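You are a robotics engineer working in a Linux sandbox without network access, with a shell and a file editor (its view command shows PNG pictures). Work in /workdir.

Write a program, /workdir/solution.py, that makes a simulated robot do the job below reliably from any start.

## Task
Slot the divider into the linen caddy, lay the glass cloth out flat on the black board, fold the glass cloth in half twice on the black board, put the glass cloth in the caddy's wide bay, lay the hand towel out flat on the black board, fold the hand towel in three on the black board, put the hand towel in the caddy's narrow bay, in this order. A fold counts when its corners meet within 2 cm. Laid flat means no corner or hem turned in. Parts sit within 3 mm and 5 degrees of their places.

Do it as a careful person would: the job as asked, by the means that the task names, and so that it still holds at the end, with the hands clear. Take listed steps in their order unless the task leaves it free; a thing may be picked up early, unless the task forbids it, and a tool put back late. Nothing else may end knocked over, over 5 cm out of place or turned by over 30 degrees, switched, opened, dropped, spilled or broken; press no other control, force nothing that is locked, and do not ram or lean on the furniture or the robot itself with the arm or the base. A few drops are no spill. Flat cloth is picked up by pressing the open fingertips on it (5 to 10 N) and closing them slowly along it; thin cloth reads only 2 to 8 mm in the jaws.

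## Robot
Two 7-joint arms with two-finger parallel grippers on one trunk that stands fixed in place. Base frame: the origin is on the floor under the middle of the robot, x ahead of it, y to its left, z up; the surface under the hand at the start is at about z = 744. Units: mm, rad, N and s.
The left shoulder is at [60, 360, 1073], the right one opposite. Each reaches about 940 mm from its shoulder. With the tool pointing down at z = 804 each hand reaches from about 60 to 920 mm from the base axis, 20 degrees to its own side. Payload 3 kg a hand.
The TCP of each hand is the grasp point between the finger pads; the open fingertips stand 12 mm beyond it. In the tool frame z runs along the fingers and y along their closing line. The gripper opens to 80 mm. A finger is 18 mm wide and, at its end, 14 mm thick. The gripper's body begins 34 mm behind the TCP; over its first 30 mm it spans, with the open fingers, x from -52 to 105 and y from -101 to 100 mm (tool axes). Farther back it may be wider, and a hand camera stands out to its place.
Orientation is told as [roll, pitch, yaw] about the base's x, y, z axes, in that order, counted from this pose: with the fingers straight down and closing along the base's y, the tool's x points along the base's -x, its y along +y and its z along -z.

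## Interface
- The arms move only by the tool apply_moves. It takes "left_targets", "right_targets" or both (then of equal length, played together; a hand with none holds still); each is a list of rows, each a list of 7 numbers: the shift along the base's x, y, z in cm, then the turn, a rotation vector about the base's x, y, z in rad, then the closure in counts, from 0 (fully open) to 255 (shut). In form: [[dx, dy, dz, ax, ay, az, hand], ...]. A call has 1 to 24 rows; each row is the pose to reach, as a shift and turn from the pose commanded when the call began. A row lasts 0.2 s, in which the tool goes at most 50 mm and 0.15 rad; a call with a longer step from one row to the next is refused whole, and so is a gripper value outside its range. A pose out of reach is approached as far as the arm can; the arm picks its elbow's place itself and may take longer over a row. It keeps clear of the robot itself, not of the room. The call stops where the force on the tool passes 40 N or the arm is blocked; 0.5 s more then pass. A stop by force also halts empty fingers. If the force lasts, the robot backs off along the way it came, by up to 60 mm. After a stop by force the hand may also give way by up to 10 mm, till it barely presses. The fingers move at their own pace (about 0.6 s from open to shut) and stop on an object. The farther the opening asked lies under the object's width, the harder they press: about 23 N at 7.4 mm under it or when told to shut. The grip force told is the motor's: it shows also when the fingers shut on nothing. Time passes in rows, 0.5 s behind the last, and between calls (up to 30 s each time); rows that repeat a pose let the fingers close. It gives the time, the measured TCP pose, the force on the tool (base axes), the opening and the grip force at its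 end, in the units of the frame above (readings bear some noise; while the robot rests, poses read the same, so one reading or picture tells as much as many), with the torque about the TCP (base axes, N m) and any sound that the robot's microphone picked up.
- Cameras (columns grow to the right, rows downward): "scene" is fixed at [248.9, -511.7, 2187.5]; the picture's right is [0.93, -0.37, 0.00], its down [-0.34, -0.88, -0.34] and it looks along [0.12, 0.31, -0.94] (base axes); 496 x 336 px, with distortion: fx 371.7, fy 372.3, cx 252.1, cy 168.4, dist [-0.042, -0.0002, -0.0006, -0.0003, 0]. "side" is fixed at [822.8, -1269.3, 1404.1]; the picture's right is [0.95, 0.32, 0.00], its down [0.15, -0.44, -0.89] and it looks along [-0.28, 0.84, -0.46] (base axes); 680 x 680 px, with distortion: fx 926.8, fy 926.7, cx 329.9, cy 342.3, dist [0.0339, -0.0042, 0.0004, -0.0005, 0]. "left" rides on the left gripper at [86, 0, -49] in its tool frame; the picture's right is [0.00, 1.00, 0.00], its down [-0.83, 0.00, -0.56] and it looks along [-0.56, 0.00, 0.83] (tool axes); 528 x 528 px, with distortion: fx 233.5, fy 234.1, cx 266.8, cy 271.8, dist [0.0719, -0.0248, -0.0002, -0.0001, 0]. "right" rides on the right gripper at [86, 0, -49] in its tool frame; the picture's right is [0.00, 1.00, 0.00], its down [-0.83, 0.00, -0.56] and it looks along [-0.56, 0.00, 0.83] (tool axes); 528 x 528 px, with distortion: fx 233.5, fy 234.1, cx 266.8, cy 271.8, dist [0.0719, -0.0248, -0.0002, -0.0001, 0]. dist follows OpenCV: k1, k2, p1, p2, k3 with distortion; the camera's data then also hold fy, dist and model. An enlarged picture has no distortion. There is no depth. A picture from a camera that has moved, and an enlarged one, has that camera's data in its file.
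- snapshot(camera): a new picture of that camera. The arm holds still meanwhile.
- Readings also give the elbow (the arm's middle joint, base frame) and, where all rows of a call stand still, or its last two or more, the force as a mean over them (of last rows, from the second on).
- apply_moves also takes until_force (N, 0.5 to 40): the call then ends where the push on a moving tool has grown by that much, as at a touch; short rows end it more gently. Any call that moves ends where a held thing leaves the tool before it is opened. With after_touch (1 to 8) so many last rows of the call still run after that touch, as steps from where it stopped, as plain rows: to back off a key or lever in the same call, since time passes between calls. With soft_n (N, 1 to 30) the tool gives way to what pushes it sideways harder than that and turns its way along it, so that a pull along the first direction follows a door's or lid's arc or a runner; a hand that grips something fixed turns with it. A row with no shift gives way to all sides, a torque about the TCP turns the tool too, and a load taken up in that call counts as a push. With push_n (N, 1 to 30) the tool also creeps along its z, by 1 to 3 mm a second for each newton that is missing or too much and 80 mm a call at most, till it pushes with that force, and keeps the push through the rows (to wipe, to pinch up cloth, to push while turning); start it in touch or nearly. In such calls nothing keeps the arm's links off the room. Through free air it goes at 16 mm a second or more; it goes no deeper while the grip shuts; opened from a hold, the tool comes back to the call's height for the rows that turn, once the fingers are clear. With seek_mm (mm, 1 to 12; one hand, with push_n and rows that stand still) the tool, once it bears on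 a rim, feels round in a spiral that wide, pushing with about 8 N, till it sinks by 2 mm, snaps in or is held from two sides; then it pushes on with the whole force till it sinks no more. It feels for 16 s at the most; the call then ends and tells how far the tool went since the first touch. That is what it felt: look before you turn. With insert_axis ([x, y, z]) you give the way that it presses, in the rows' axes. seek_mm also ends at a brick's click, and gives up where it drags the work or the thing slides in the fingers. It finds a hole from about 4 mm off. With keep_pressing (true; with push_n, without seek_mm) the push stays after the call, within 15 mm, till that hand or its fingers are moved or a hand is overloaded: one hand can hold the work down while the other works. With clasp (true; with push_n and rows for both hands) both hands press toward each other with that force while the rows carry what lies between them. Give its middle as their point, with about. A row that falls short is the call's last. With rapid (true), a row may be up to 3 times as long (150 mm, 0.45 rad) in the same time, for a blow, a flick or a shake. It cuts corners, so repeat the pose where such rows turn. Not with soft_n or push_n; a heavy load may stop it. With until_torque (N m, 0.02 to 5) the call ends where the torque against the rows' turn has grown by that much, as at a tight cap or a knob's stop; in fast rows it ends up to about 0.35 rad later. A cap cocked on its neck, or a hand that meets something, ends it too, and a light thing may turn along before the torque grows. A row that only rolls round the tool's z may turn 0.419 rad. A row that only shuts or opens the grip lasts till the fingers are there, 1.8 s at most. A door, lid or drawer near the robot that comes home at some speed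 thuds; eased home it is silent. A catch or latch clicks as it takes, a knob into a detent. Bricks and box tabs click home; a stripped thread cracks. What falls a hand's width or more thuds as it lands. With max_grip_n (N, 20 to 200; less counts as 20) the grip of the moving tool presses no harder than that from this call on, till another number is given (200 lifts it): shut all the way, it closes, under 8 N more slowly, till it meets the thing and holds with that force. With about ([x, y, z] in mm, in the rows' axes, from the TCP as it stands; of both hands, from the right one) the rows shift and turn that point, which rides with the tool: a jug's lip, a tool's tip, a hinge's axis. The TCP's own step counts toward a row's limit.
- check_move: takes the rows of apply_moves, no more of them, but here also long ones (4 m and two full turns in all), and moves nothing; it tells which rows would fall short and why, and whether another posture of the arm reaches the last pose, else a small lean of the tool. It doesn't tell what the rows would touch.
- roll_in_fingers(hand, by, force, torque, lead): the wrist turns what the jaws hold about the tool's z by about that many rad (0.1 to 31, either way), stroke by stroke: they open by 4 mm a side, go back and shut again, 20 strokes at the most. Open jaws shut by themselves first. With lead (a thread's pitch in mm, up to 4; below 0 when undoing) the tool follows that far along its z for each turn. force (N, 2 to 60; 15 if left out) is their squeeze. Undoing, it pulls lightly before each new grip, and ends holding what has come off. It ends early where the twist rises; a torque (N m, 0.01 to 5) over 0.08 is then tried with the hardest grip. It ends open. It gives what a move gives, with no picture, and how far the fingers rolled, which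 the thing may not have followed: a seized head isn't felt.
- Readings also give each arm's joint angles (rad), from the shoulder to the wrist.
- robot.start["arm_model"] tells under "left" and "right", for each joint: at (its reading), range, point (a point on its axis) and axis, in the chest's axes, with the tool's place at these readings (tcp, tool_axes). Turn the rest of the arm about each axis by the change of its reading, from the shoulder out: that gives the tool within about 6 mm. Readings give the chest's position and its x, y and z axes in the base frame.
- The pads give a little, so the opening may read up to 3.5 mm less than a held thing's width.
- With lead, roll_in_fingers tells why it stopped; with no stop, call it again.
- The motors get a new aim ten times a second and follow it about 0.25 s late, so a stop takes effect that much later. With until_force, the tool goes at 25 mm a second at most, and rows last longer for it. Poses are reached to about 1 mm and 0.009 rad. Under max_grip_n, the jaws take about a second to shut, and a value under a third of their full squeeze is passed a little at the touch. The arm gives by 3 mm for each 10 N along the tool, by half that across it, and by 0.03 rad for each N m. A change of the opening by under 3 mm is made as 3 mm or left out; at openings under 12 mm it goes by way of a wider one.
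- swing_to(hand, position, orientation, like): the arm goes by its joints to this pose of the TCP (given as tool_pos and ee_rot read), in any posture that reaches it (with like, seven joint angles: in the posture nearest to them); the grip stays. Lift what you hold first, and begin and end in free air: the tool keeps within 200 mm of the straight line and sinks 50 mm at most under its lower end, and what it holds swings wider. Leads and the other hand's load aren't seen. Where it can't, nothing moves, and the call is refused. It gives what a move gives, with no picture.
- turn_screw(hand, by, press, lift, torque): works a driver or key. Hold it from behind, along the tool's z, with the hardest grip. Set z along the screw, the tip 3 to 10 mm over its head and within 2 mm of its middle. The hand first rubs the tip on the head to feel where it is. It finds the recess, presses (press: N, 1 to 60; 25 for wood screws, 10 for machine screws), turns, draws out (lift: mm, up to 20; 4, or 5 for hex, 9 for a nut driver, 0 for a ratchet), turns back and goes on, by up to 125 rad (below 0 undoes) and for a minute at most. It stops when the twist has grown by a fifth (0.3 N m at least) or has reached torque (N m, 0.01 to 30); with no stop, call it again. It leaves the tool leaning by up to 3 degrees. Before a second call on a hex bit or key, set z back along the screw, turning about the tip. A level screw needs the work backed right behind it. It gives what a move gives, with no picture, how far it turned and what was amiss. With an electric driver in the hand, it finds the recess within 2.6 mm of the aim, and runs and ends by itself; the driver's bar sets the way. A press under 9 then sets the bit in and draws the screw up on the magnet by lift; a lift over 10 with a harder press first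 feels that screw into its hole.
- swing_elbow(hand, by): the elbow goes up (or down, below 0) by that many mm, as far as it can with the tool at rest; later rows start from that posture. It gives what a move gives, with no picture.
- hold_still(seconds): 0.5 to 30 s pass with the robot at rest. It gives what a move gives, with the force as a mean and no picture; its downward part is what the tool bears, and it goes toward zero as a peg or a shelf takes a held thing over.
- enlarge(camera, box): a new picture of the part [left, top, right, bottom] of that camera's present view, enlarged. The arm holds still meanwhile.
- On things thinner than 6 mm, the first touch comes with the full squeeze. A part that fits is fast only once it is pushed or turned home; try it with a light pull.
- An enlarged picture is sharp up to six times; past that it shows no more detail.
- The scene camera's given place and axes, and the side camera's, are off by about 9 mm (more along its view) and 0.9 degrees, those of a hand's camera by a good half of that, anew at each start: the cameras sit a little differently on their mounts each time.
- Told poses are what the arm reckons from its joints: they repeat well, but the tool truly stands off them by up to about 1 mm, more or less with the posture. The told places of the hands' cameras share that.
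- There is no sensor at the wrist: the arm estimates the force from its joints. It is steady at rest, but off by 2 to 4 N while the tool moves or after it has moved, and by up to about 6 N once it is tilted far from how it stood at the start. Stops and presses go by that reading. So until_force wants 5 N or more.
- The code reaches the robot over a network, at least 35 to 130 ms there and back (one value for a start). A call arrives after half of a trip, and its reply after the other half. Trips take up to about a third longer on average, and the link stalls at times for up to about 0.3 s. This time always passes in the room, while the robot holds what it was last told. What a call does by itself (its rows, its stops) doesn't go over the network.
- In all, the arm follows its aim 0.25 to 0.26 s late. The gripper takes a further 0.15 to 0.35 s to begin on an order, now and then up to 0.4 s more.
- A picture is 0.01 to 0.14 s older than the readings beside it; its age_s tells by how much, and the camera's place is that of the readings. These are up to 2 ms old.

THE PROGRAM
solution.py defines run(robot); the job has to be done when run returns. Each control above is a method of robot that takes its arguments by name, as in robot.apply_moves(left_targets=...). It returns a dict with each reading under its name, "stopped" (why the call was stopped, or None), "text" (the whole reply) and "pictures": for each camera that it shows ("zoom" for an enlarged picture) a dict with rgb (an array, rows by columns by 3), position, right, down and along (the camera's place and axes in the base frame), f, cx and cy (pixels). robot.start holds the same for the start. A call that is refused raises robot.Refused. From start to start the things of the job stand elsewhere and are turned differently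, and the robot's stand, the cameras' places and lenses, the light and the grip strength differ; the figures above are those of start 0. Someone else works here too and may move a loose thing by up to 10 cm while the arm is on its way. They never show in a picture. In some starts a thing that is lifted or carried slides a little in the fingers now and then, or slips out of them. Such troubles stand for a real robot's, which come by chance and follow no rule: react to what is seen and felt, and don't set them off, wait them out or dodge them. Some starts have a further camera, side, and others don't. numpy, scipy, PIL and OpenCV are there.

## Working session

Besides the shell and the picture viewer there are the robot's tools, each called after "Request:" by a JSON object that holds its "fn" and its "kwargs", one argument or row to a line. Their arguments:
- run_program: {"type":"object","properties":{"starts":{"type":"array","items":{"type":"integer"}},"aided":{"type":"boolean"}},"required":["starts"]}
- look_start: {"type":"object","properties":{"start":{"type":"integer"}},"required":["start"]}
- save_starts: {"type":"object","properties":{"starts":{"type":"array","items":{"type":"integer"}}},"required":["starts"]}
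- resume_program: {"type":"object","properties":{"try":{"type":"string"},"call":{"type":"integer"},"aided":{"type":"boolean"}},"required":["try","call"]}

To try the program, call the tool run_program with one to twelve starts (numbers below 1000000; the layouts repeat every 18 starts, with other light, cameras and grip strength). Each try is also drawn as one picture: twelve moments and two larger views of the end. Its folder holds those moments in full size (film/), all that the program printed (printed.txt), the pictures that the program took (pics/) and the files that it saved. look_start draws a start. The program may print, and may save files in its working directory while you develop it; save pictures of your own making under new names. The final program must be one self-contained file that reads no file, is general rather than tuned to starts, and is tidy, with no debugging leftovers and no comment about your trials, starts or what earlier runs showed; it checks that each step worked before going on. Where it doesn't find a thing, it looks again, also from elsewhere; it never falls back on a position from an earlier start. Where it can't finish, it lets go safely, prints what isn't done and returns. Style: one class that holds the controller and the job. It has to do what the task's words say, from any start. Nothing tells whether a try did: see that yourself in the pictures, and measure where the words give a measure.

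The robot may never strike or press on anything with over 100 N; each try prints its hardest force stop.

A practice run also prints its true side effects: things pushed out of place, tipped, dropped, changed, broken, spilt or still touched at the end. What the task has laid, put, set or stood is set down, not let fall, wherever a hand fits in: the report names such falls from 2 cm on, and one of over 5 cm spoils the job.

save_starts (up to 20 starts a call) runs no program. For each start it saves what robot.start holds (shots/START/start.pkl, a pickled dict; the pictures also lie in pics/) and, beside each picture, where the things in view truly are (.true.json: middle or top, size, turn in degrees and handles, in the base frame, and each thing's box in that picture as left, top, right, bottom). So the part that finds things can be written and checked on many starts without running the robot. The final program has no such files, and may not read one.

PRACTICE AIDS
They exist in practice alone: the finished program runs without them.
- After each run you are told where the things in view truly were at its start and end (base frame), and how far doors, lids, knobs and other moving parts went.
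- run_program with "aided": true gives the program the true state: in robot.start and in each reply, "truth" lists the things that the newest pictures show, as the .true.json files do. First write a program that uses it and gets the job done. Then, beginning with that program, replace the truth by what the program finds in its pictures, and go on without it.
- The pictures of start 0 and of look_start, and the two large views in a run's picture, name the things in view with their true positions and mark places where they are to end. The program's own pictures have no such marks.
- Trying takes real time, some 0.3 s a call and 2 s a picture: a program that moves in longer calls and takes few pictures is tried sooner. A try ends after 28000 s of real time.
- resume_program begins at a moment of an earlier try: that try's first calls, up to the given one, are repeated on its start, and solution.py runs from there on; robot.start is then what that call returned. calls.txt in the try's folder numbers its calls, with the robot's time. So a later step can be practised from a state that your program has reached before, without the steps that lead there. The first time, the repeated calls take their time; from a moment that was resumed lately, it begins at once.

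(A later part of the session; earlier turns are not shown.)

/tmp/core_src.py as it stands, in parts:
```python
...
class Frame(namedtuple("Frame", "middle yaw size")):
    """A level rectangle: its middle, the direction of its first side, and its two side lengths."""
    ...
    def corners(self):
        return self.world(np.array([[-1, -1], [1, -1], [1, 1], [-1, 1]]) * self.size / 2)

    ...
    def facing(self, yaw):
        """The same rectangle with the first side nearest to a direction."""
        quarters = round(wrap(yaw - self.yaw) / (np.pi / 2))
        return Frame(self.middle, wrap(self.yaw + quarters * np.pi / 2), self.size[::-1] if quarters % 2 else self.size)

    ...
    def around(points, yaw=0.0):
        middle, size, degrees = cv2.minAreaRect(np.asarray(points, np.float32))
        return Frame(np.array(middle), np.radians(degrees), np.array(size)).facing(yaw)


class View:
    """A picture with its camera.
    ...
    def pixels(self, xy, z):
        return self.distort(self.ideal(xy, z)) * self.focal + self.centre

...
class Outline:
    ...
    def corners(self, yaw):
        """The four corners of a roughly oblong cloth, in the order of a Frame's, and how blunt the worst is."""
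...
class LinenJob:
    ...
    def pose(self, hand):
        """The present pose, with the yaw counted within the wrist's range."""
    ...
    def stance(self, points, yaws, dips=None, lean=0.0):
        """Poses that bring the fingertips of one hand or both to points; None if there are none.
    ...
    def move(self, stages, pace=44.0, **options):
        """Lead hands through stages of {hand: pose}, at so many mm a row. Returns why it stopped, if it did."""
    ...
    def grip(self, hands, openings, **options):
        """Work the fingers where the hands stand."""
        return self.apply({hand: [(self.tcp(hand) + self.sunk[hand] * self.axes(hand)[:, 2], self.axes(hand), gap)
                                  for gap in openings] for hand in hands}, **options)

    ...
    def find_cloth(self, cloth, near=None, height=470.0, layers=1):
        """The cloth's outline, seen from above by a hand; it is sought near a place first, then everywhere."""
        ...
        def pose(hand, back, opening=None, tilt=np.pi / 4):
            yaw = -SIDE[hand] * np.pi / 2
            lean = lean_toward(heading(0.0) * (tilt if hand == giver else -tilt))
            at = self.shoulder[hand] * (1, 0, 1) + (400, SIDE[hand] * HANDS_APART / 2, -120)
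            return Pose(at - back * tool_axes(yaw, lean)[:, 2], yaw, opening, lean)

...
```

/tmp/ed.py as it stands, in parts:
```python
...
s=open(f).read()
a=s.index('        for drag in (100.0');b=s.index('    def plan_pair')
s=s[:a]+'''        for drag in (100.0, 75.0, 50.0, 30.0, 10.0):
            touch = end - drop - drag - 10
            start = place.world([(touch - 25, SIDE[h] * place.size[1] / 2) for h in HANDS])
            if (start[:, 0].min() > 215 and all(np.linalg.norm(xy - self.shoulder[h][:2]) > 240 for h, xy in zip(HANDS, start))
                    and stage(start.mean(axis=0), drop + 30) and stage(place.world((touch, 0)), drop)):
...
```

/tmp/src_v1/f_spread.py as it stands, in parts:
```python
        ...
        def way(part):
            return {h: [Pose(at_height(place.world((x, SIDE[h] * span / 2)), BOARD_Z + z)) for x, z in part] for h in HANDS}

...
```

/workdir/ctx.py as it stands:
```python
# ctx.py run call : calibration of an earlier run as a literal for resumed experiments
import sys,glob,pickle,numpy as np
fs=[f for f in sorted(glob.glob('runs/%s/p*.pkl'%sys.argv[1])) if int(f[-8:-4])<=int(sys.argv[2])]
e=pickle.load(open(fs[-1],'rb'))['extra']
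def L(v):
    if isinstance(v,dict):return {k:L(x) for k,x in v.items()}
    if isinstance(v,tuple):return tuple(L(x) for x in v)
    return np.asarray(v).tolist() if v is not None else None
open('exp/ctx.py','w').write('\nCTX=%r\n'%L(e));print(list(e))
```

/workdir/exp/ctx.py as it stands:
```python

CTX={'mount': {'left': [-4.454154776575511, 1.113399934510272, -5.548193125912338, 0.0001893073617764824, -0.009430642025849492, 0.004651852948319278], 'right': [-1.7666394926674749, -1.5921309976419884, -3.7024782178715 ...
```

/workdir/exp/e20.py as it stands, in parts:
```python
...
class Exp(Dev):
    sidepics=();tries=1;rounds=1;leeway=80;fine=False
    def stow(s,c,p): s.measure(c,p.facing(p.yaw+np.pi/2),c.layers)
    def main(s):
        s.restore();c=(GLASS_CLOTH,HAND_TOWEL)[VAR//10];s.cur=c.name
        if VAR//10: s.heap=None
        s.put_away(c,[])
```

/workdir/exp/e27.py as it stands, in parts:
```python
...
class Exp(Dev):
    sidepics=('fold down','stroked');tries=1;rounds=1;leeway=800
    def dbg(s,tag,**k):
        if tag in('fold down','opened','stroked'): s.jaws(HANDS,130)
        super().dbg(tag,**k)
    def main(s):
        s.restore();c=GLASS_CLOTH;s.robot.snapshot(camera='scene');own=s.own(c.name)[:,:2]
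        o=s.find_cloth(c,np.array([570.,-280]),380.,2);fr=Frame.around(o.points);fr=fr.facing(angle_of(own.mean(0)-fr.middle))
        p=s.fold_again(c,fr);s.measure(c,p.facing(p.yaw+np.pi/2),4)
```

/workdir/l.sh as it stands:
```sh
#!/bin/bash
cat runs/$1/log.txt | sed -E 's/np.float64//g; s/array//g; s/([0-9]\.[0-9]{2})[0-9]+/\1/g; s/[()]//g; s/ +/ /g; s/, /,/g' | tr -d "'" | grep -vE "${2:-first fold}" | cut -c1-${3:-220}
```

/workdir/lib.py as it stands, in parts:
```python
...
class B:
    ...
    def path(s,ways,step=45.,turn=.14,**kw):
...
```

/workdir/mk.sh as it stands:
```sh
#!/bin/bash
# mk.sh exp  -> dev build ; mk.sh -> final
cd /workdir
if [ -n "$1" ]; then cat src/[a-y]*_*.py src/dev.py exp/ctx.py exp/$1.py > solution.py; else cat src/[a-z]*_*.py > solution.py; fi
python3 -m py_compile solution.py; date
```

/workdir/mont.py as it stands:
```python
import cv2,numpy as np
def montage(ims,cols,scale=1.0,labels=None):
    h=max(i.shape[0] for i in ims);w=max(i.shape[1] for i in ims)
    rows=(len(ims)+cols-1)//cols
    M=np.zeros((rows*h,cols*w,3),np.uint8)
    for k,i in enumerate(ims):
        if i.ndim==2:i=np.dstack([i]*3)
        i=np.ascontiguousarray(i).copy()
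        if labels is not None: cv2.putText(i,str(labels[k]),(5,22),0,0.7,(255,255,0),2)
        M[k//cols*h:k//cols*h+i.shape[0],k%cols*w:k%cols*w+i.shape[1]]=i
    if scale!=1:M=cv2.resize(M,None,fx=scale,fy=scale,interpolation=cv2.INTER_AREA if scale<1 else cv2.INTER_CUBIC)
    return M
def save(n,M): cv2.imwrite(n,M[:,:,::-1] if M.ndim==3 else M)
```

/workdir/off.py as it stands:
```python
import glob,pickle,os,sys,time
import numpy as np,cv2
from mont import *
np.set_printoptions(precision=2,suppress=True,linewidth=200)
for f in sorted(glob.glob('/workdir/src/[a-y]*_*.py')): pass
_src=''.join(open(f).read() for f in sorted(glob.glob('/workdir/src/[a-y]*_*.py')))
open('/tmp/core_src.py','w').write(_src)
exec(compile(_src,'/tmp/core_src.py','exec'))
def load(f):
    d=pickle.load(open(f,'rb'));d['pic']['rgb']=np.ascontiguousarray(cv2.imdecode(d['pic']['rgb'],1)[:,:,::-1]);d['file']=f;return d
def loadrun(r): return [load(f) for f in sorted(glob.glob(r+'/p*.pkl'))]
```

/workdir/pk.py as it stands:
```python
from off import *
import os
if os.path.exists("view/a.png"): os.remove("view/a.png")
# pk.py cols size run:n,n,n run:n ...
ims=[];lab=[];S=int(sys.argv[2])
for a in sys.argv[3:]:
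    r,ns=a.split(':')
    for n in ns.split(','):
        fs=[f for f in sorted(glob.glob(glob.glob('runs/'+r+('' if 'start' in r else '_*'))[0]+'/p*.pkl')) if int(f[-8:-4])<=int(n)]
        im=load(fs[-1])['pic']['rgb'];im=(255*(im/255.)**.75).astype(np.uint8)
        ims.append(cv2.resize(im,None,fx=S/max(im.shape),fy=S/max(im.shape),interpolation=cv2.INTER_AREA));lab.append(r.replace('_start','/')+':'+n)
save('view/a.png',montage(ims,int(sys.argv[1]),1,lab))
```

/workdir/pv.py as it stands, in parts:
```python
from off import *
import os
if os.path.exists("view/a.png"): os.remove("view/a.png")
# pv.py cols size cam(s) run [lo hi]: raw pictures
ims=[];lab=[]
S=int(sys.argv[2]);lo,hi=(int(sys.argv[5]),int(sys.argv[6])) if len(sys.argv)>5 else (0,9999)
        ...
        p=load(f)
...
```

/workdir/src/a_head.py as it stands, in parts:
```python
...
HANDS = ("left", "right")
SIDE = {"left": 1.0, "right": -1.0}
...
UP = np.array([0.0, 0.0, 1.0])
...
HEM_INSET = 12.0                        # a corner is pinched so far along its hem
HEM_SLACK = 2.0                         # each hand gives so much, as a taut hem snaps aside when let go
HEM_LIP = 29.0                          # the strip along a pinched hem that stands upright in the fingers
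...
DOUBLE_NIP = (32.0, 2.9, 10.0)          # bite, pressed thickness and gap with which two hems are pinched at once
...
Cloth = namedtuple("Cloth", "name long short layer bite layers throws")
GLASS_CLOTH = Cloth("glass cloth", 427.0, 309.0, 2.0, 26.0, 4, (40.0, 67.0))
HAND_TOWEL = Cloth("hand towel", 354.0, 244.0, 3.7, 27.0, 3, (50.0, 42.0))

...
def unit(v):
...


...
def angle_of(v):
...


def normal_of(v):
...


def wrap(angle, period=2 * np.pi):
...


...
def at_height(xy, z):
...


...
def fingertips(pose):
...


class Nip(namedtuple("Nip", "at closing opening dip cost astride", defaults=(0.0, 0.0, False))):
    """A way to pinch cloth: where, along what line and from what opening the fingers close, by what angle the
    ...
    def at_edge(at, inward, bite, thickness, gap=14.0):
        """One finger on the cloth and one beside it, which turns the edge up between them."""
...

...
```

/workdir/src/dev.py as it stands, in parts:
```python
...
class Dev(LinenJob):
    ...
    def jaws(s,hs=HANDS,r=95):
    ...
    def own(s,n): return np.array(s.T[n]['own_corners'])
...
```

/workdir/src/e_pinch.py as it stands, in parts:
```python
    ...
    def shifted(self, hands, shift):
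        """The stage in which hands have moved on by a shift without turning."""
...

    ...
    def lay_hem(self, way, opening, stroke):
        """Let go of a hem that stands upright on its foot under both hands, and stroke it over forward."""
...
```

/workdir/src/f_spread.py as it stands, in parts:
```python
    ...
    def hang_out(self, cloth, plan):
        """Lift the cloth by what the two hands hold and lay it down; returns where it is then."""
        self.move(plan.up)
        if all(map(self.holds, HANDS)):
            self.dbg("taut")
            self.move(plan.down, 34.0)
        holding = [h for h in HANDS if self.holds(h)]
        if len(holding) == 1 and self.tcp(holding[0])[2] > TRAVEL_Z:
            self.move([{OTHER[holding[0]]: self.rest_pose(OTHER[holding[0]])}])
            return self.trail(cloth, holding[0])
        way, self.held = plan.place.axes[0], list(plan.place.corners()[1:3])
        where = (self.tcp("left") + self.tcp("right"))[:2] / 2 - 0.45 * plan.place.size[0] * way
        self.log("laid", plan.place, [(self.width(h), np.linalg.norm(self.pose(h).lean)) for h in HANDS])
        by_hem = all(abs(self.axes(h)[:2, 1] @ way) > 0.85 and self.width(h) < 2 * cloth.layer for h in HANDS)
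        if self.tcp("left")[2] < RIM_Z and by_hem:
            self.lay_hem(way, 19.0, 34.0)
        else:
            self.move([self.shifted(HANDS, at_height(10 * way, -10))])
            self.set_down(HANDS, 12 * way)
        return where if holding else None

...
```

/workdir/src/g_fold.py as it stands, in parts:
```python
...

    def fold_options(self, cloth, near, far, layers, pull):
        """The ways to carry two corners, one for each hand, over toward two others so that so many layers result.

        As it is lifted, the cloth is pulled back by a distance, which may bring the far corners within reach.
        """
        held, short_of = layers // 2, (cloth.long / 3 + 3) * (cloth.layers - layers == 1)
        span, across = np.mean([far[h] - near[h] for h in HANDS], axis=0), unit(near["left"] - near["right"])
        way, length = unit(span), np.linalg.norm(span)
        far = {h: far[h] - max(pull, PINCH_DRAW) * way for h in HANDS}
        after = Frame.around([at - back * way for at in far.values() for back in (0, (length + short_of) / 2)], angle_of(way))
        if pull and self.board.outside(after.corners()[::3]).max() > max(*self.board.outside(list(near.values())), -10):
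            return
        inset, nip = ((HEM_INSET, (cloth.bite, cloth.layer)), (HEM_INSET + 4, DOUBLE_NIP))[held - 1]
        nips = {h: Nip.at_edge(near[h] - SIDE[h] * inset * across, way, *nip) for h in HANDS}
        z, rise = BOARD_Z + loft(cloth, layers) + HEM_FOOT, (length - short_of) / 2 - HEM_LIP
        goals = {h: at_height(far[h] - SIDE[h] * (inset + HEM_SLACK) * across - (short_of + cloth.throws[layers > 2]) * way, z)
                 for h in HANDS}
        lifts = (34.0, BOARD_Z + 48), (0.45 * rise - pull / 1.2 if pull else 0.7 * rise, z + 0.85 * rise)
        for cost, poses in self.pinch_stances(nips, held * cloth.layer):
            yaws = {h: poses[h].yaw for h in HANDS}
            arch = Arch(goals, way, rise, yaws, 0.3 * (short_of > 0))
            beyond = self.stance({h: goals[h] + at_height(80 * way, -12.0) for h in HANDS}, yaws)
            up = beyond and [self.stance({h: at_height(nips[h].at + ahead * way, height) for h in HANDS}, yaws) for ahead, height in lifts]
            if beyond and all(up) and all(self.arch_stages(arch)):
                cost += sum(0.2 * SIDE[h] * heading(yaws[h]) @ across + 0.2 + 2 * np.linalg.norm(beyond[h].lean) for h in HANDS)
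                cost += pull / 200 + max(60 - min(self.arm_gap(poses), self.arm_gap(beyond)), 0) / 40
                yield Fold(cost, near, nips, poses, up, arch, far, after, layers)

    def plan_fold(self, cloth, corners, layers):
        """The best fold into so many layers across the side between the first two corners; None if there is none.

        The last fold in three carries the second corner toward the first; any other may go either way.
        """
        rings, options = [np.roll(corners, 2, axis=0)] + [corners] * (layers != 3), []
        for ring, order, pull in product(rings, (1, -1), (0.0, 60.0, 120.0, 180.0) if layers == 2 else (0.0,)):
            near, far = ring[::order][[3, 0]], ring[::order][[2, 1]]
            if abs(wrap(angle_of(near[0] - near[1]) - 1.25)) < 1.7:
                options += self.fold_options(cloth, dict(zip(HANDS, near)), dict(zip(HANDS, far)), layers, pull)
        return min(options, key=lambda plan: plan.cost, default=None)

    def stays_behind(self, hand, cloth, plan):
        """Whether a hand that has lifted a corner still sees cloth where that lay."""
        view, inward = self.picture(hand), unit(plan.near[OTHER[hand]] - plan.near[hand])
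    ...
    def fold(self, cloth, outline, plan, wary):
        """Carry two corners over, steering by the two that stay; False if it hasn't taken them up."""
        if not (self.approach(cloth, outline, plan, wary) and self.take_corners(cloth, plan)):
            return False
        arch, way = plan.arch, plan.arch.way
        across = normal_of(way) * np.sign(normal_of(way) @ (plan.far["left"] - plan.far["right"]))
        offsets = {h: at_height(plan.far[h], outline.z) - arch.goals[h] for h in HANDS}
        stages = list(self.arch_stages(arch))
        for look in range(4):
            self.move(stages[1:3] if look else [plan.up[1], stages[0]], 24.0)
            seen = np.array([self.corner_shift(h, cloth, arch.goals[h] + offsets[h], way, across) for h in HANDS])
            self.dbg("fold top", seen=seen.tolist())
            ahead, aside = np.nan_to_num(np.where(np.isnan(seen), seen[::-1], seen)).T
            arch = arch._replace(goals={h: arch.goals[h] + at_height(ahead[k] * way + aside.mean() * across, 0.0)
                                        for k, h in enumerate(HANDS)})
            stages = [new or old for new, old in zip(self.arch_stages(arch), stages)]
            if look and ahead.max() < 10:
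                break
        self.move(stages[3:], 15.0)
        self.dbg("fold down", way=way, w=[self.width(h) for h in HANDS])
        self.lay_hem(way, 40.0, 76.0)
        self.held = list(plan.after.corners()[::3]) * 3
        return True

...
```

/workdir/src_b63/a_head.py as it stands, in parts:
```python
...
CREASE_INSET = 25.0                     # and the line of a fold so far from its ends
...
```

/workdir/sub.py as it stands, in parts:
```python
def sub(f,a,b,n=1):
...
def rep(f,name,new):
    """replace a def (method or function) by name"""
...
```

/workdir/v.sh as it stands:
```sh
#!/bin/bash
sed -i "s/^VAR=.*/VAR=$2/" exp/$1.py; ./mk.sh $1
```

Request:
{"fn": "resume_program", "kwargs": {
  "try": "022_start27",
  "call": 137,
  "aided": true
}}

```text
start 27: the program ran to its end; ended at 319 s after 61 calls; force stops 1, the hardest at 40 N; side effects: none; picture: runs/078_start27/film.png
truly, at the start (base frame, mm): divider middle [741.0, -730.0, 766.0], turned 18.0 degrees; glass cloth middle [471.0, 39.0, 774.0], its own corners [[492.0, 18.0, 741.0], [493.0, -76.0, 757.0], [534.0, 0.0, 755.0], [405.0, 177.0, 741.0]], 16% lying open; black board top [575.0, -322.0, 744.0], turned -90.0 degrees; caddy's wide bay top [480.0, -836.0, 746.0], turned -90.0 degrees; hand towel middle [689.0, 56.0, 761.0], its own corners [[715.0, 52.0, 743.0], [744.0, -43.0, 765.0], [772.0, 33.0, 761.0], [710.0, 181.0, 746.0]], 31% lying open; caddy's narrow bay top [480.0, -651.0, 746.0], turned -90.0 degrees; linen caddy middle [480.0, -755.0, 767.0], turned -90.0 degrees
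truly, at the end (base frame, mm): divider middle [479.0, -733.0, 772.0], turned 90.0 degrees; glass cloth middle [589.0, -271.0, 749.0], its own corners [[648.0, -386.0, 748.0], [635.0, -383.0, 750.0], [624.0, -388.0, 758.0], [651.0, -383.0, 747.0]], 27% lying open; black board top [575.0, -322.0, 744.0], turned -90.0 degrees; caddy's wide bay top [478.0, -836.0, 746.0], turned -90.0 degrees; hand towel middle [689.0, 56.0, 761.0], its own corners [[715.0, 52.0, 743.0], [744.0, -43.0, 765.0], [772.0, 33.0, 761.0], [710.0, 181.0, 746.0]], 31% lying open; caddy's narrow bay top [478.0, -651.0, 746.0], turned -90.0 degrees
```

```bash
cd /workdir && cp exp/ctx19.txt exp/ctx.py; ./v.sh e20 10
```

```text
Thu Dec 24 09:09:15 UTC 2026
```

Request:
{"fn": "resume_program", "kwargs": {
  "try": "022_start19",
  "call": 96,
  "aided": true
}}

```text
start 19: the program ran to its end; ended at 211 s after 47 calls; force stops 1, the hardest at 40 N; side effects: none; picture: runs/079_start19/film.png
truly, at the start (base frame, mm): divider middle [819.0, -449.0, 766.0], turned -4.0 degrees; glass cloth middle [584.0, 359.0, 769.0], its own corners [[599.0, 344.0, 741.0], [591.0, 248.0, 748.0], [627.0, 354.0, 741.0], [517.0, 497.0, 741.0]], 17% lying open; black board top [675.0, -22.0, 744.0], turned -90.0 degrees; caddy's wide bay top [580.0, -536.0, 746.0], turned -90.0 degrees; hand towel middle [802.0, 304.0, 761.0], its own corners [[829.0, 296.0, 743.0], [851.0, 204.0, 771.0], [877.0, 267.0, 758.0], [822.0, 449.0, 749.0]], 32% lying open; caddy's narrow bay top [580.0, -351.0, 746.0], turned -90.0 degrees; linen caddy middle [580.0, -455.0, 767.0], turned -90.0 degrees
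truly, at the end (base frame, mm): divider middle [580.0, -432.0, 772.0], turned -90.0 degrees; glass cloth middle [584.0, 359.0, 769.0], its own corners [[599.0, 344.0, 741.0], [591.0, 248.0, 748.0], [627.0, 354.0, 741.0], [517.0, 497.0, 741.0]], 17% lying open; black board top [675.0, -22.0, 744.0], turned -90.0 degrees; caddy's wide bay top [580.0, -536.0, 746.0], turned -90.0 degrees; hand towel middle [602.0, 8.0, 754.0], its own corners [[664.0, 111.0, 758.0], [639.0, -112.0, 754.0], [537.0, -105.0, 767.0], [567.0, 134.0, 764.0]], 35% lying open; caddy's narrow bay top [579.0, -351.0, 746.0], turned -90.0 degrees; linen caddy middle [579.0, -455.0, 767.0], turned -90.0 degrees
```

```bash
cd /workdir; ./l.sh '07[89]*' 'untwist|lifted|pair|look|flat' 260; cat > me.py <<'EOF'
from off import *
# me.py cols size runglob [tag]: the picture before each dbg tag, with true corners
ims=[];lab=[];S=int(sys.argv[2]);tags=(sys.argv[4] if len(sys.argv)>4 else 'measured').split(',')
if os.path.exists("view/a.png"): os.remove("view/a.png")
for run in sorted(glob.glob('runs/'+sys.argv[3])):
    last=None
    for f in sorted(sum((glob.glob(run+'/d*_%s.pkl'%t) for t in tags),[])):
        d=pickle.load(open(f,'rb'))
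        if len(sys.argv)>5 and not eval(sys.argv[5],dict(d,name=d['truth']['name'],last=last,np=np)): last=d;continue
        last=d
        p=load([g for g in sorted(glob.glob(run+'/p*.pkl')) if int(g[-8:-4])<=d['n']][-1]);v=View(p['pic'],p['extra']['mount'].get(p['cam']))
        im=p['pic']['rgb'];k=S/max(im.shape);im=cv2.resize(im,None,fx=k,fy=k,interpolation=cv2.INTER_AREA)
        for c in np.array(d['truth']['own_corners']): cv2.circle(im,tuple((v.pixels(c[:2],c[2])*k).round().astype(int).tolist()),2,(0,255,0),-1)
        ims.append(im);lab.append('%s:%d'%(run.split('start')[-1],d['n']))
save('view/a.png',montage(ims,int(sys.argv[1]),1,lab));print(len(ims))
EOF
python3 me.py 3 420 '07[89]*'
```

```text
[7 252|18] first fold 0.64
[12 260|45] pinched [left,True,4.50,1.8,42.1,7.4,right,True,1.60,1.8,41.5,7.3]
[17 266|81] DBG fold top {seen: [[-14.0,4.0],[-12.0,1.0]]} [[619,-471,949],[538,-183,937],[337,-217,746],[424,-521,747]] 0.53
[20 269|101] DBG fold top {seen: [[0.0,1.0],[-2.5,-0.0]]} [[471,-508,792],[395,-219,781],[337,-217,746],[424,-521,747]] 0.51
[21 271|108] DBG fold down {way: [-1. ,-0.3],w: [1.8,1.8]} [[462,-510,778],[380,-221,766],[337,-217,746],[424,-521,747]] 0.51
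[28 280|145] DBG measured {layers: 2,size: [214.8,319.1],errors: [-2.5,-7.1,2. ,3.1],blunt: 1.61,strays: 2.61} [[421,-515,753],[338,-228,755],[328,-218,745],[426,-517,747]] 0.51
[28 280|145] second fold None
[32 290|173] slid [ 545. -260.7 746.2] [-2.9 -1.5 8. ]
[38 294|186] DBG measured {layers: 2,size: [214.8,319.1],errors: [-3.1,-7.4,0.5,0.6],blunt: 1.25,strays: 2.55} [[660,-384,753],[365,-340,755],[351,-345,745],[664,-381,747]] 0.51
[38 294|186] second fold 0.75
[43 302|224] pinched [left,True,2.10,3.1,6.7,8.5,right,True,2.40,3.1,42.4,6.0]
[46 304|241] DBG behind {hand: left,shade: [0.17,0.21,0.24,0.28],w: 3.1,f: 7.1} [[642,-387,752],[399,-345,806],[399,-340,805],[646,-383,747]] 0.42
[47 304|243] DBG behind {hand: right,shade: [-0.2,-0.15,-0.13,-0.09],w: 3.1,f: 42.0} [[642,-387,752],[399,-345,806],[399,-340,805],[646,-383,747]] 0.42
[50 306|262] DBG fold top {seen: [[-9.5,-8.0],[-10.0,-5.5]]} [[642,-387,752],[467,-354,904],[467,-349,903],[646,-383,747]] 0.31
[53 309|282] DBG fold top {seen: [[-2.0,-2.0],[1.0,2.0]]} [[642,-387,752],[565,-373,800],[565,-369,799],[646,-383,747]] 0.28
[54 310|290] DBG fold down {way: [ 1. ,-0.1],w: [3.1,3.1]} [[642,-387,752],[579,-375,786],[579,-370,784],[646,-383,747]] 0.27
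[61 319|334] DBG measured {layers: 4,size: [157.8,217.6],errors: [ 5. ,-5.6,-3. ,1.5],blunt: 1.23,strays: 9.46} [[648,-386,748],[635,-383,750],[624,-388,758],[651,-383,747]] 0.27
[61 319|334] END
[5 164|10] first fold 6.64e-07
[10 172|25] pinched [left,True,3.11,3.1,27.9,6.9,right,True,2.61,2.9,27.1,6.9]
[15 176|38] DBG fold top {seen: [[-5.0,0.0],[-6.0,-8.5]]} [[525,124,863],[523,-95,859],[768,-118,752],[771,125,747]] 0.75
[18 178|47] DBG fold top {seen: [[2.0,4.0],[4.0,-3.0]]} [[592,119,793],[589,-101,789],[768,-118,752],[771,125,747]] 0.71
[19 180|52] DBG fold down {way: [ 1.,-0.],w: [2.9,2.6]} [[611,118,781],[608,-101,777],[768,-118,752],[771,125,747]] 0.7
[26 188|70] DBG measured {layers: 2,size: [241. ,235.2],errors: [-2.5,5.2,-8.3,18.5],blunt: 3.97,strays: 3.98} [[662,113,753],[643,-109,755],[768,-118,752],[771,125,747]] 0.68
[26 188|70] second fold 2.30e-09
[31 196|83] pinched [left,True,3.71,3.1,28.3,7.4,right,True,4.50,4.2,28.0,8.5]
[36 200|98] DBG fold top {seen: [[-6.0,3.0],[-5.0,2.0]]} [[672,114,763],[656,-109,757],[665,-118,872],[678,125,871]] 0.37
[39 202|107] DBG fold top {seen: [[0.0,3.0],[-2.0,-3.0]]} [[674,115,753],[657,-109,754],[600,-114,805],[614,130,805]] 0.38
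[40 204|111] DBG fold down {way: [-1.,0.],w: [2.9,3.1]} [[671,115,756],[657,-109,754],[588,-115,790],[600,130,790]] 0.36
[47 211|132] DBG measured {layers: 3,size: [117.7,256.4],errors: [ 3.2,-8.4,1.1,-1.6],blunt: 3.06,strays: 3.91} [[664,111,758],[639,-112,754],[537,-105,767],[567,134,764]] 0.35
[47 211|132] END
5
```

View /workdir/view/a.png

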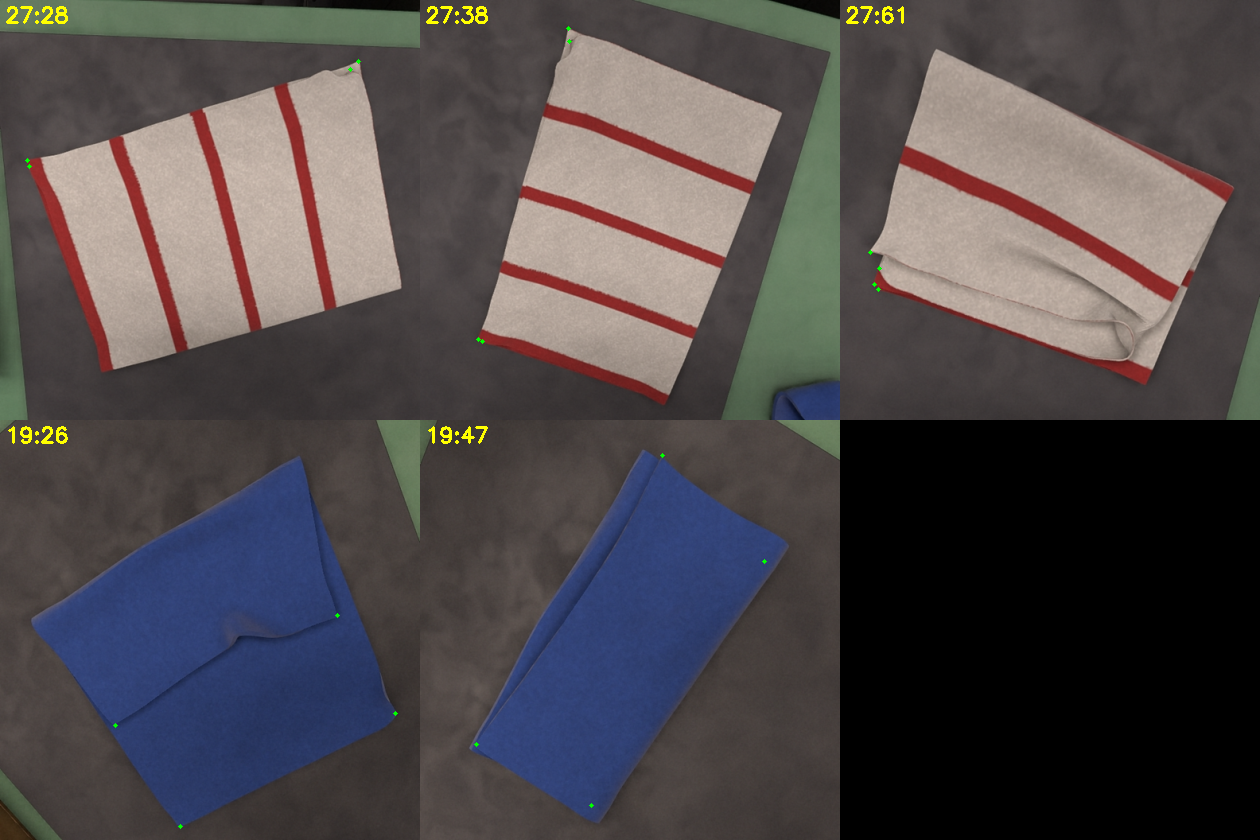

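```bash
cd /workdir && ./l.sh '079*' xx 260 | head -9; ./l.sh '078*' xx 200 | grep -E "STOP|flat"; python3 pk.py 4 380 079:4,14,15,17,18,38,39 078:52
```

```text
[5 164|10] flat? [ 6.5 -8.8 5.5 7.3] -0.08 4.34 5.10 1.02 -13.25
[5 164|10] DBG look {} [[435,136,752],[431,-110,747],[784,-108,753],[783,125,747]] 1.0
[5 164|10] first fold 6.64e-07
[8 167|16] DBG pair {shown: 1.0,count: 733} [[435,136,752],[431,-110,747],[784,-108,753],[783,125,747]] 1.0
[10 172|25] pinched [left,True,3.11,3.1,27.9,6.9,right,True,2.61,2.9,27.1,6.9]
[11 173|27] lifted [2.9,2.6]
[15 176|38] DBG fold top {seen: [[-5.0,0.0],[-6.0,-8.5]]} [[525,124,863],[523,-95,859],[768,-118,752],[771,125,747]] 0.75
[18 178|47] DBG fold top {seen: [[2.0,4.0],[4.0,-3.0]]} [[592,119,793],[589,-101,789],[768,-118,752],[771,125,747]] 0.71
[19 180|52] DBG fold down {way: [ 1.,-0.],w: [2.9,2.6]} [[611,118,781],[608,-101,777],[768,-118,752],[771,125,747]] 0.7
[7 252|17] flat? [3. 2.4 2.4 7. ] -7.75 3.71 6.02 1.03 -0.42
```

View /workdir/view/a.png

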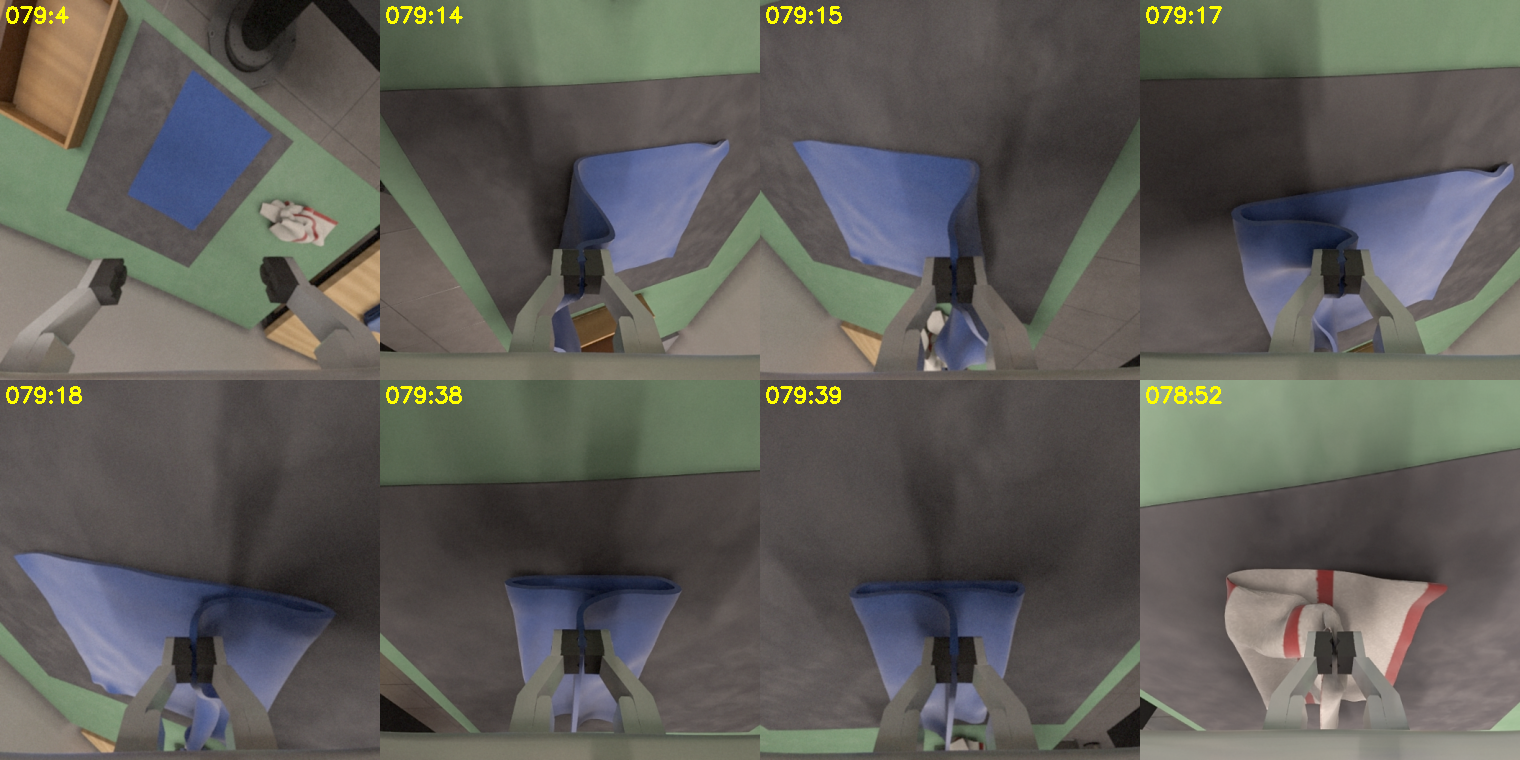

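```bash
cd /workdir && cat > /tmp/p.py <<'EOF'
from sub import *
G='src/g_fold.py';A='src/a_head.py';E='src/e_pinch.py'
sub(A,"(40.0, 67.0)","(40.0, 52.0)")
sub(A,"(50.0, 42.0)","(35.0, 31.0)")
sub(A,"HEM_SLACK = 2.0 ","CREASE_INSET = 38.0                     # and so far if it lies on a crease, which a pinch would kink\nHEM_SLACK = 1.5 ")
sub(G,"def fold_options(self, cloth, near, far, layers, pull):","def fold_options(self, cloth, near, far, insets, layers, pull):")
sub(G,'''        inset, nip = ((HEM_INSET, (cloth.bite, cloth.layer)), (HEM_INSET + 4, DOUBLE_NIP))[held - 1]
        nips = {h: Nip.at_edge(near[h] - SIDE[h] * inset * across, way, *nip) for h in HANDS}
''','''        nips = {h: Nip.at_edge(near[h] - SIDE[h] * insets[h] * across, way, *((cloth.bite, cloth.layer), DOUBLE_NIP)[held - 1])
                for h in HANDS}
''')
sub(G,'''        goals = {h: at_height(far[h] - SIDE[h] * (inset + HEM_SLACK) * across - (short_of + cloth.throws[layers > 2]) * way, z)
                 for h in HANDS}
''','''        runs = {h: (far[h] - nips[h].at) @ way - short_of - cloth.throws[layers > 2] for h in HANDS}
        goals = {h: at_height(nips[h].at + runs[h] * way - SIDE[h] * HEM_SLACK * across, z) for h in HANDS}
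''')
rep(G,'plan_fold','''    def plan_fold(self, cloth, corners, layers):
        """The best fold into so many layers across the side between the first two corners; None if there is none.

        Before a fold into four layers that side is the crease. A fold into three carries the second corner toward
        the first; any other may go either way.
        """
        insets = np.repeat((CREASE_INSET, HEM_INSET + 3) if layers == 4 else (HEM_INSET, HEM_INSET), 2)
        ends, options = [[1, 2], [2, 1]] + [[0, 3], [3, 0]] * (layers != 3), []
        for end, pull in product(np.array(ends), (0.0, 60.0, 120.0, 180.0) if layers == 2 else (0.0,)):
            if abs(wrap(angle_of(corners[end[0]] - corners[end[1]]) - 1.25)) < 1.7:
                near, far, inset = (dict(zip(HANDS, pair)) for pair in (corners[end], corners[end ^ 1], insets[end]))
                options += self.fold_options(cloth, near, far, inset, layers, pull)
        return min(options, key=lambda plan: plan.cost, default=None)
''')
sub(G,"at_height(80 * way, -12.0)","at_height(60 * way, -8.0)")
sub(G,"self.lay_hem(way, 40.0, 76.0)","self.lay_hem(way, (19.0, 8.0), 40.0, (56.0, 8.0))")
sub('src/f_spread.py',"self.lay_hem(way, 19.0, 34.0)","self.lay_hem(way, (12.0, 4.0), 19.0, (33.0, 12.0))")
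rep(E,'lay_hem','''    def lay_hem(self, way, tilted, opening, stroked):
        """Let go of a hem that stands upright on its foot under both hands, and stroke it over forward.

        The fingers open when they are so far ahead and down as tilted says, and go on to stroked.
        """
        def stage(ahead, down):
            return self.stance({h: fingertips(pose) + at_height(ahead * way, -down) for h, pose in start.items()},
                               {h: pose.yaw for h, pose in start.items()}) or self.shifted(HANDS, 0.0)

        start = {h: self.pose(h) for h in HANDS}
        self.move([stage(*tilted)], 12.0)
        self.dbg("tilted")
        self.grip(HANDS, [opening])
        self.dbg("opened")
        self.move([stage(*stroked)], 12.0)
        self.dbg("stroked")
        self.move([self.shifted(HANDS, height * UP) for height in (28, 110)])
''')
sub('exp/e27.py',"sidepics=('fold down','stroked')","sidepics=()")
sub('exp/e27.py',"('fold down','opened','stroked'): s.jaws(HANDS,130)","('fold down','opened','stroked'): s.jaws(['left'],130)")
sub('exp/e27.py',"o=s.find_cloth(c,np.array([570.,-280]),380.,2);fr=Frame.around(o.points);fr=fr.facing(angle_of(own.mean(0)-fr.middle))","e=unit(own[0]+own[3]-own[1]-own[2]);e=normal_of(e);e*=-np.sign(e[1]);fr=Frame(own.mean(0)-105*e,angle_of(e),np.array([213.,312]))")
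EOF
PYTHONPATH=. python3 /tmp/p.py && echo APPLIED; cp exp/ctx27.txt exp/ctx.py; ./v.sh e27 0; python3 t14.py | grep -v "^  h" | paste - - | cut -c1-150
```

```text
APPLIED
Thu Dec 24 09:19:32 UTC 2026
(525, 28)	  g [0 0]0.05 0.0 -0.0 0.0 0.0 [-98  -4]-3.09 (1.4) shove0.9 2nd 0.7 [ 50 -51]-0.65 carry 0.1 carry 0.1 1.9s
(675, -22)	  g [-25  20]0.00 0.6 0.8 0.5 0.5 [21 19]0.00 (-) shove1.4 2nd 0.7 [ 6 13]-0.12 carry 0.2 carry 0.2 1.8s
(625, -272)	  g [-20  30]0.05 0.9 0.9 0.9 0.7 [-33  29]0.05 (-) shove1.4 2nd 0.9 [ 2 65]-0.07 carry 0.2 carry 0.2 2.0s
(525, -222)	  g [ 5 10]0.15 0.2 0.0 0.5 0.0 [-92  -4]-2.99 (1.8) shove-1.7 2nd 0.7 [-74  79]3.12 carry 0.2 carry 0.2 2.0s
(575, -22)	  g [0 0]0.05 0.0 0.2 0.0 0.0 [-98  -4]-3.09 (1.4) shove0.9 2nd 0.7 [ 14 -32]-0.65 carry 0.1 carry 0.1 2.3s
(625, 28)	  g [-25 -19]0.00 0.3 0.7 0.4 0.0 [-123  -20]-3.14 (1.8) shove0.9 2nd 0.7 [ 11 -51]-0.70 carry 0.1 carry 0.1 1.9s
(575, -322)	  g [-5 15]0.15 0.8 1.9 1.1 0.8 [-18  13]0.15 (-) shove-1.7 2nd 1.2 [-124   79]3.12 carry 0.2 carry 0.2 2.1s
(525, -72)	  g [5 0]0.05 0.0 -0.0 0.2 -0.0 [-93  -4]-3.09 (1.3) shove0.9 2nd 0.7 [ 50 -32]-0.65 carry 0.1 carry 0.1 2.3s
(525, -372)	  g [-5 15]0.15 0.8 2.1 1.1 0.9 [-18  13]0.15 (-) shove1.4 2nd 1.7 [64 78]0.03 carry 0.2 carry 0.2 2.0s
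(625, -222)	  g [-20  30]0.05 0.6 0.8 0.6 0.6 [-33  29]0.05 (-) shove1.4 2nd 0.7 [ 2 65]-0.07 carry 0.2 carry 0.2 1.7s
(525, -272)	  g [ 0 10]0.15 0.4 0.0 0.9 0.1 [-97  -4]-2.99 (-) shove-1.7 2nd 0.7 [-74  79]3.12 carry 0.2 carry 0.2 2.1s
```

Request:
{"fn": "resume_program", "kwargs": {
  "try": "078_start27",
  "call": 170,
  "aided": true
}}

```text
start 27: the program ran to its end; ended at 336 s after 45 calls; force stops 0; side effects: none; picture: runs/080_start27/film.png
truly, at the start (base frame, mm): divider middle [741.0, -730.0, 766.0], turned 18.0 degrees; glass cloth middle [471.0, 39.0, 774.0], its own corners [[492.0, 18.0, 741.0], [493.0, -76.0, 757.0], [534.0, 0.0, 755.0], [405.0, 177.0, 741.0]], 16% lying open; black board top [575.0, -322.0, 744.0], turned -90.0 degrees; caddy's wide bay top [480.0, -836.0, 746.0], turned -90.0 degrees; hand towel middle [689.0, 56.0, 761.0], its own corners [[715.0, 52.0, 743.0], [744.0, -43.0, 765.0], [772.0, 33.0, 761.0], [710.0, 181.0, 746.0]], 31% lying open; caddy's narrow bay top [480.0, -651.0, 746.0], turned -90.0 degrees; linen caddy middle [480.0, -755.0, 767.0], turned -90.0 degrees
truly, at the end (base frame, mm): divider middle [479.0, -733.0, 772.0], turned 90.0 degrees; glass cloth middle [662.0, -288.0, 752.0], its own corners [[676.0, -450.0, 750.0], [626.0, -357.0, 747.0], [517.0, -203.0, 746.0], [682.0, -449.0, 747.0]], 37% lying open; black board top [575.0, -322.0, 744.0], turned -90.0 degrees; caddy's wide bay top [478.0, -836.0, 746.0], turned -90.0 degrees; hand towel middle [689.0, 56.0, 761.0], its own corners [[715.0, 52.0, 743.0], [744.0, -43.0, 765.0], [772.0, 33.0, 761.0], [710.0, 181.0, 746.0]], 31% lying open; caddy's narrow bay top [478.0, -651.0, 746.0], turned -90.0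 degrees
```

```bash
cd /workdir; ./l.sh '080*' 'untwist|lifted|pair|look|flat' 260; python3 pv.py 4 380 left,right '080*' 19 99
```

```text
[6 294|10] DBG measured {layers: 2,size: [213.,312.],errors: [-0.6,0.1,2.9,8.2],blunt: 1.31,strays: 2.52} [[660,-384,753],[365,-340,755],[351,-345,745],[664,-381,747]] 0.51
[6 294|10] second fold 1.27
[10 301|27] slid [ 544.8 -262.7 746.3] [-0.4 1.7 4.7]
[16 305|40] DBG measured {layers: 2,size: [213.,312.],errors: [-0.6,1.3,2.2,6. ],blunt: 1.45,strays: 2.87} [[659,-387,752],[362,-340,755],[349,-345,745],[663,-383,747]] 0.51
[16 305|40] second fold 1.29
[22 314|67] pinched [left,True,2.30,2.4,42.0,8.9,right,True,2.60,2.1,41.9,8.3]
[23 315|71] STOPPED stopped in row 1 left hand: the arm was blocked arm near the other arm; the commanded pose is now the measured one
[24 316|75] STOPPED stopped in row 1 left hand: the arm was blocked arm near the other arm; the commanded pose is now the measured one
[25 316|76] DBG behind {hand: left,shade: [-0.37,-0.24,-0.17,0.17],w: 2.4,f: 42.0} [[645,-379,749],[364,-333,760],[336,-330,745],[651,-375,747]] 0.48
[26 316|78] DBG behind {hand: right,shade: [-1.07,-0.66,-0.5,0.1],w: 2.1,f: 42.3} [[645,-379,749],[364,-333,760],[336,-330,745],[651,-375,747]] 0.48
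[27 317|82] STOPPED stopped in row 1 left hand: the arm was blocked arm near the other arm; the commanded pose is now the measured one
[29 317|85] DBG fold top {seen: [[nan,nan],[nan,nan]]} [[645,-379,749],[364,-333,760],[336,-330,746],[651,-375,747]] 0.48
[32 320|103] DBG fold top {seen: [[nan,nan],[nan,nan]]} [[647,-379,750],[384,-335,771],[340,-328,746],[651,-375,747]] 0.47
[34 325|142] DBG fold down {way: [ 1. ,-0.1],w: [2.4,2.1]} [[681,-446,750],[604,-364,785],[492,-245,750],[687,-444,747]] 0.35
[45 335|183] DBG measured {layers: 4,size: [157.8,215.8],errors: [ 75.3,-2.3,34.8,-13.5],blunt: 4.87,strays: 59.31} [[676,-450,750],[626,-357,747],[517,-203,746],[682,-449,747]] 0.37
[45 335|183] END
13
```

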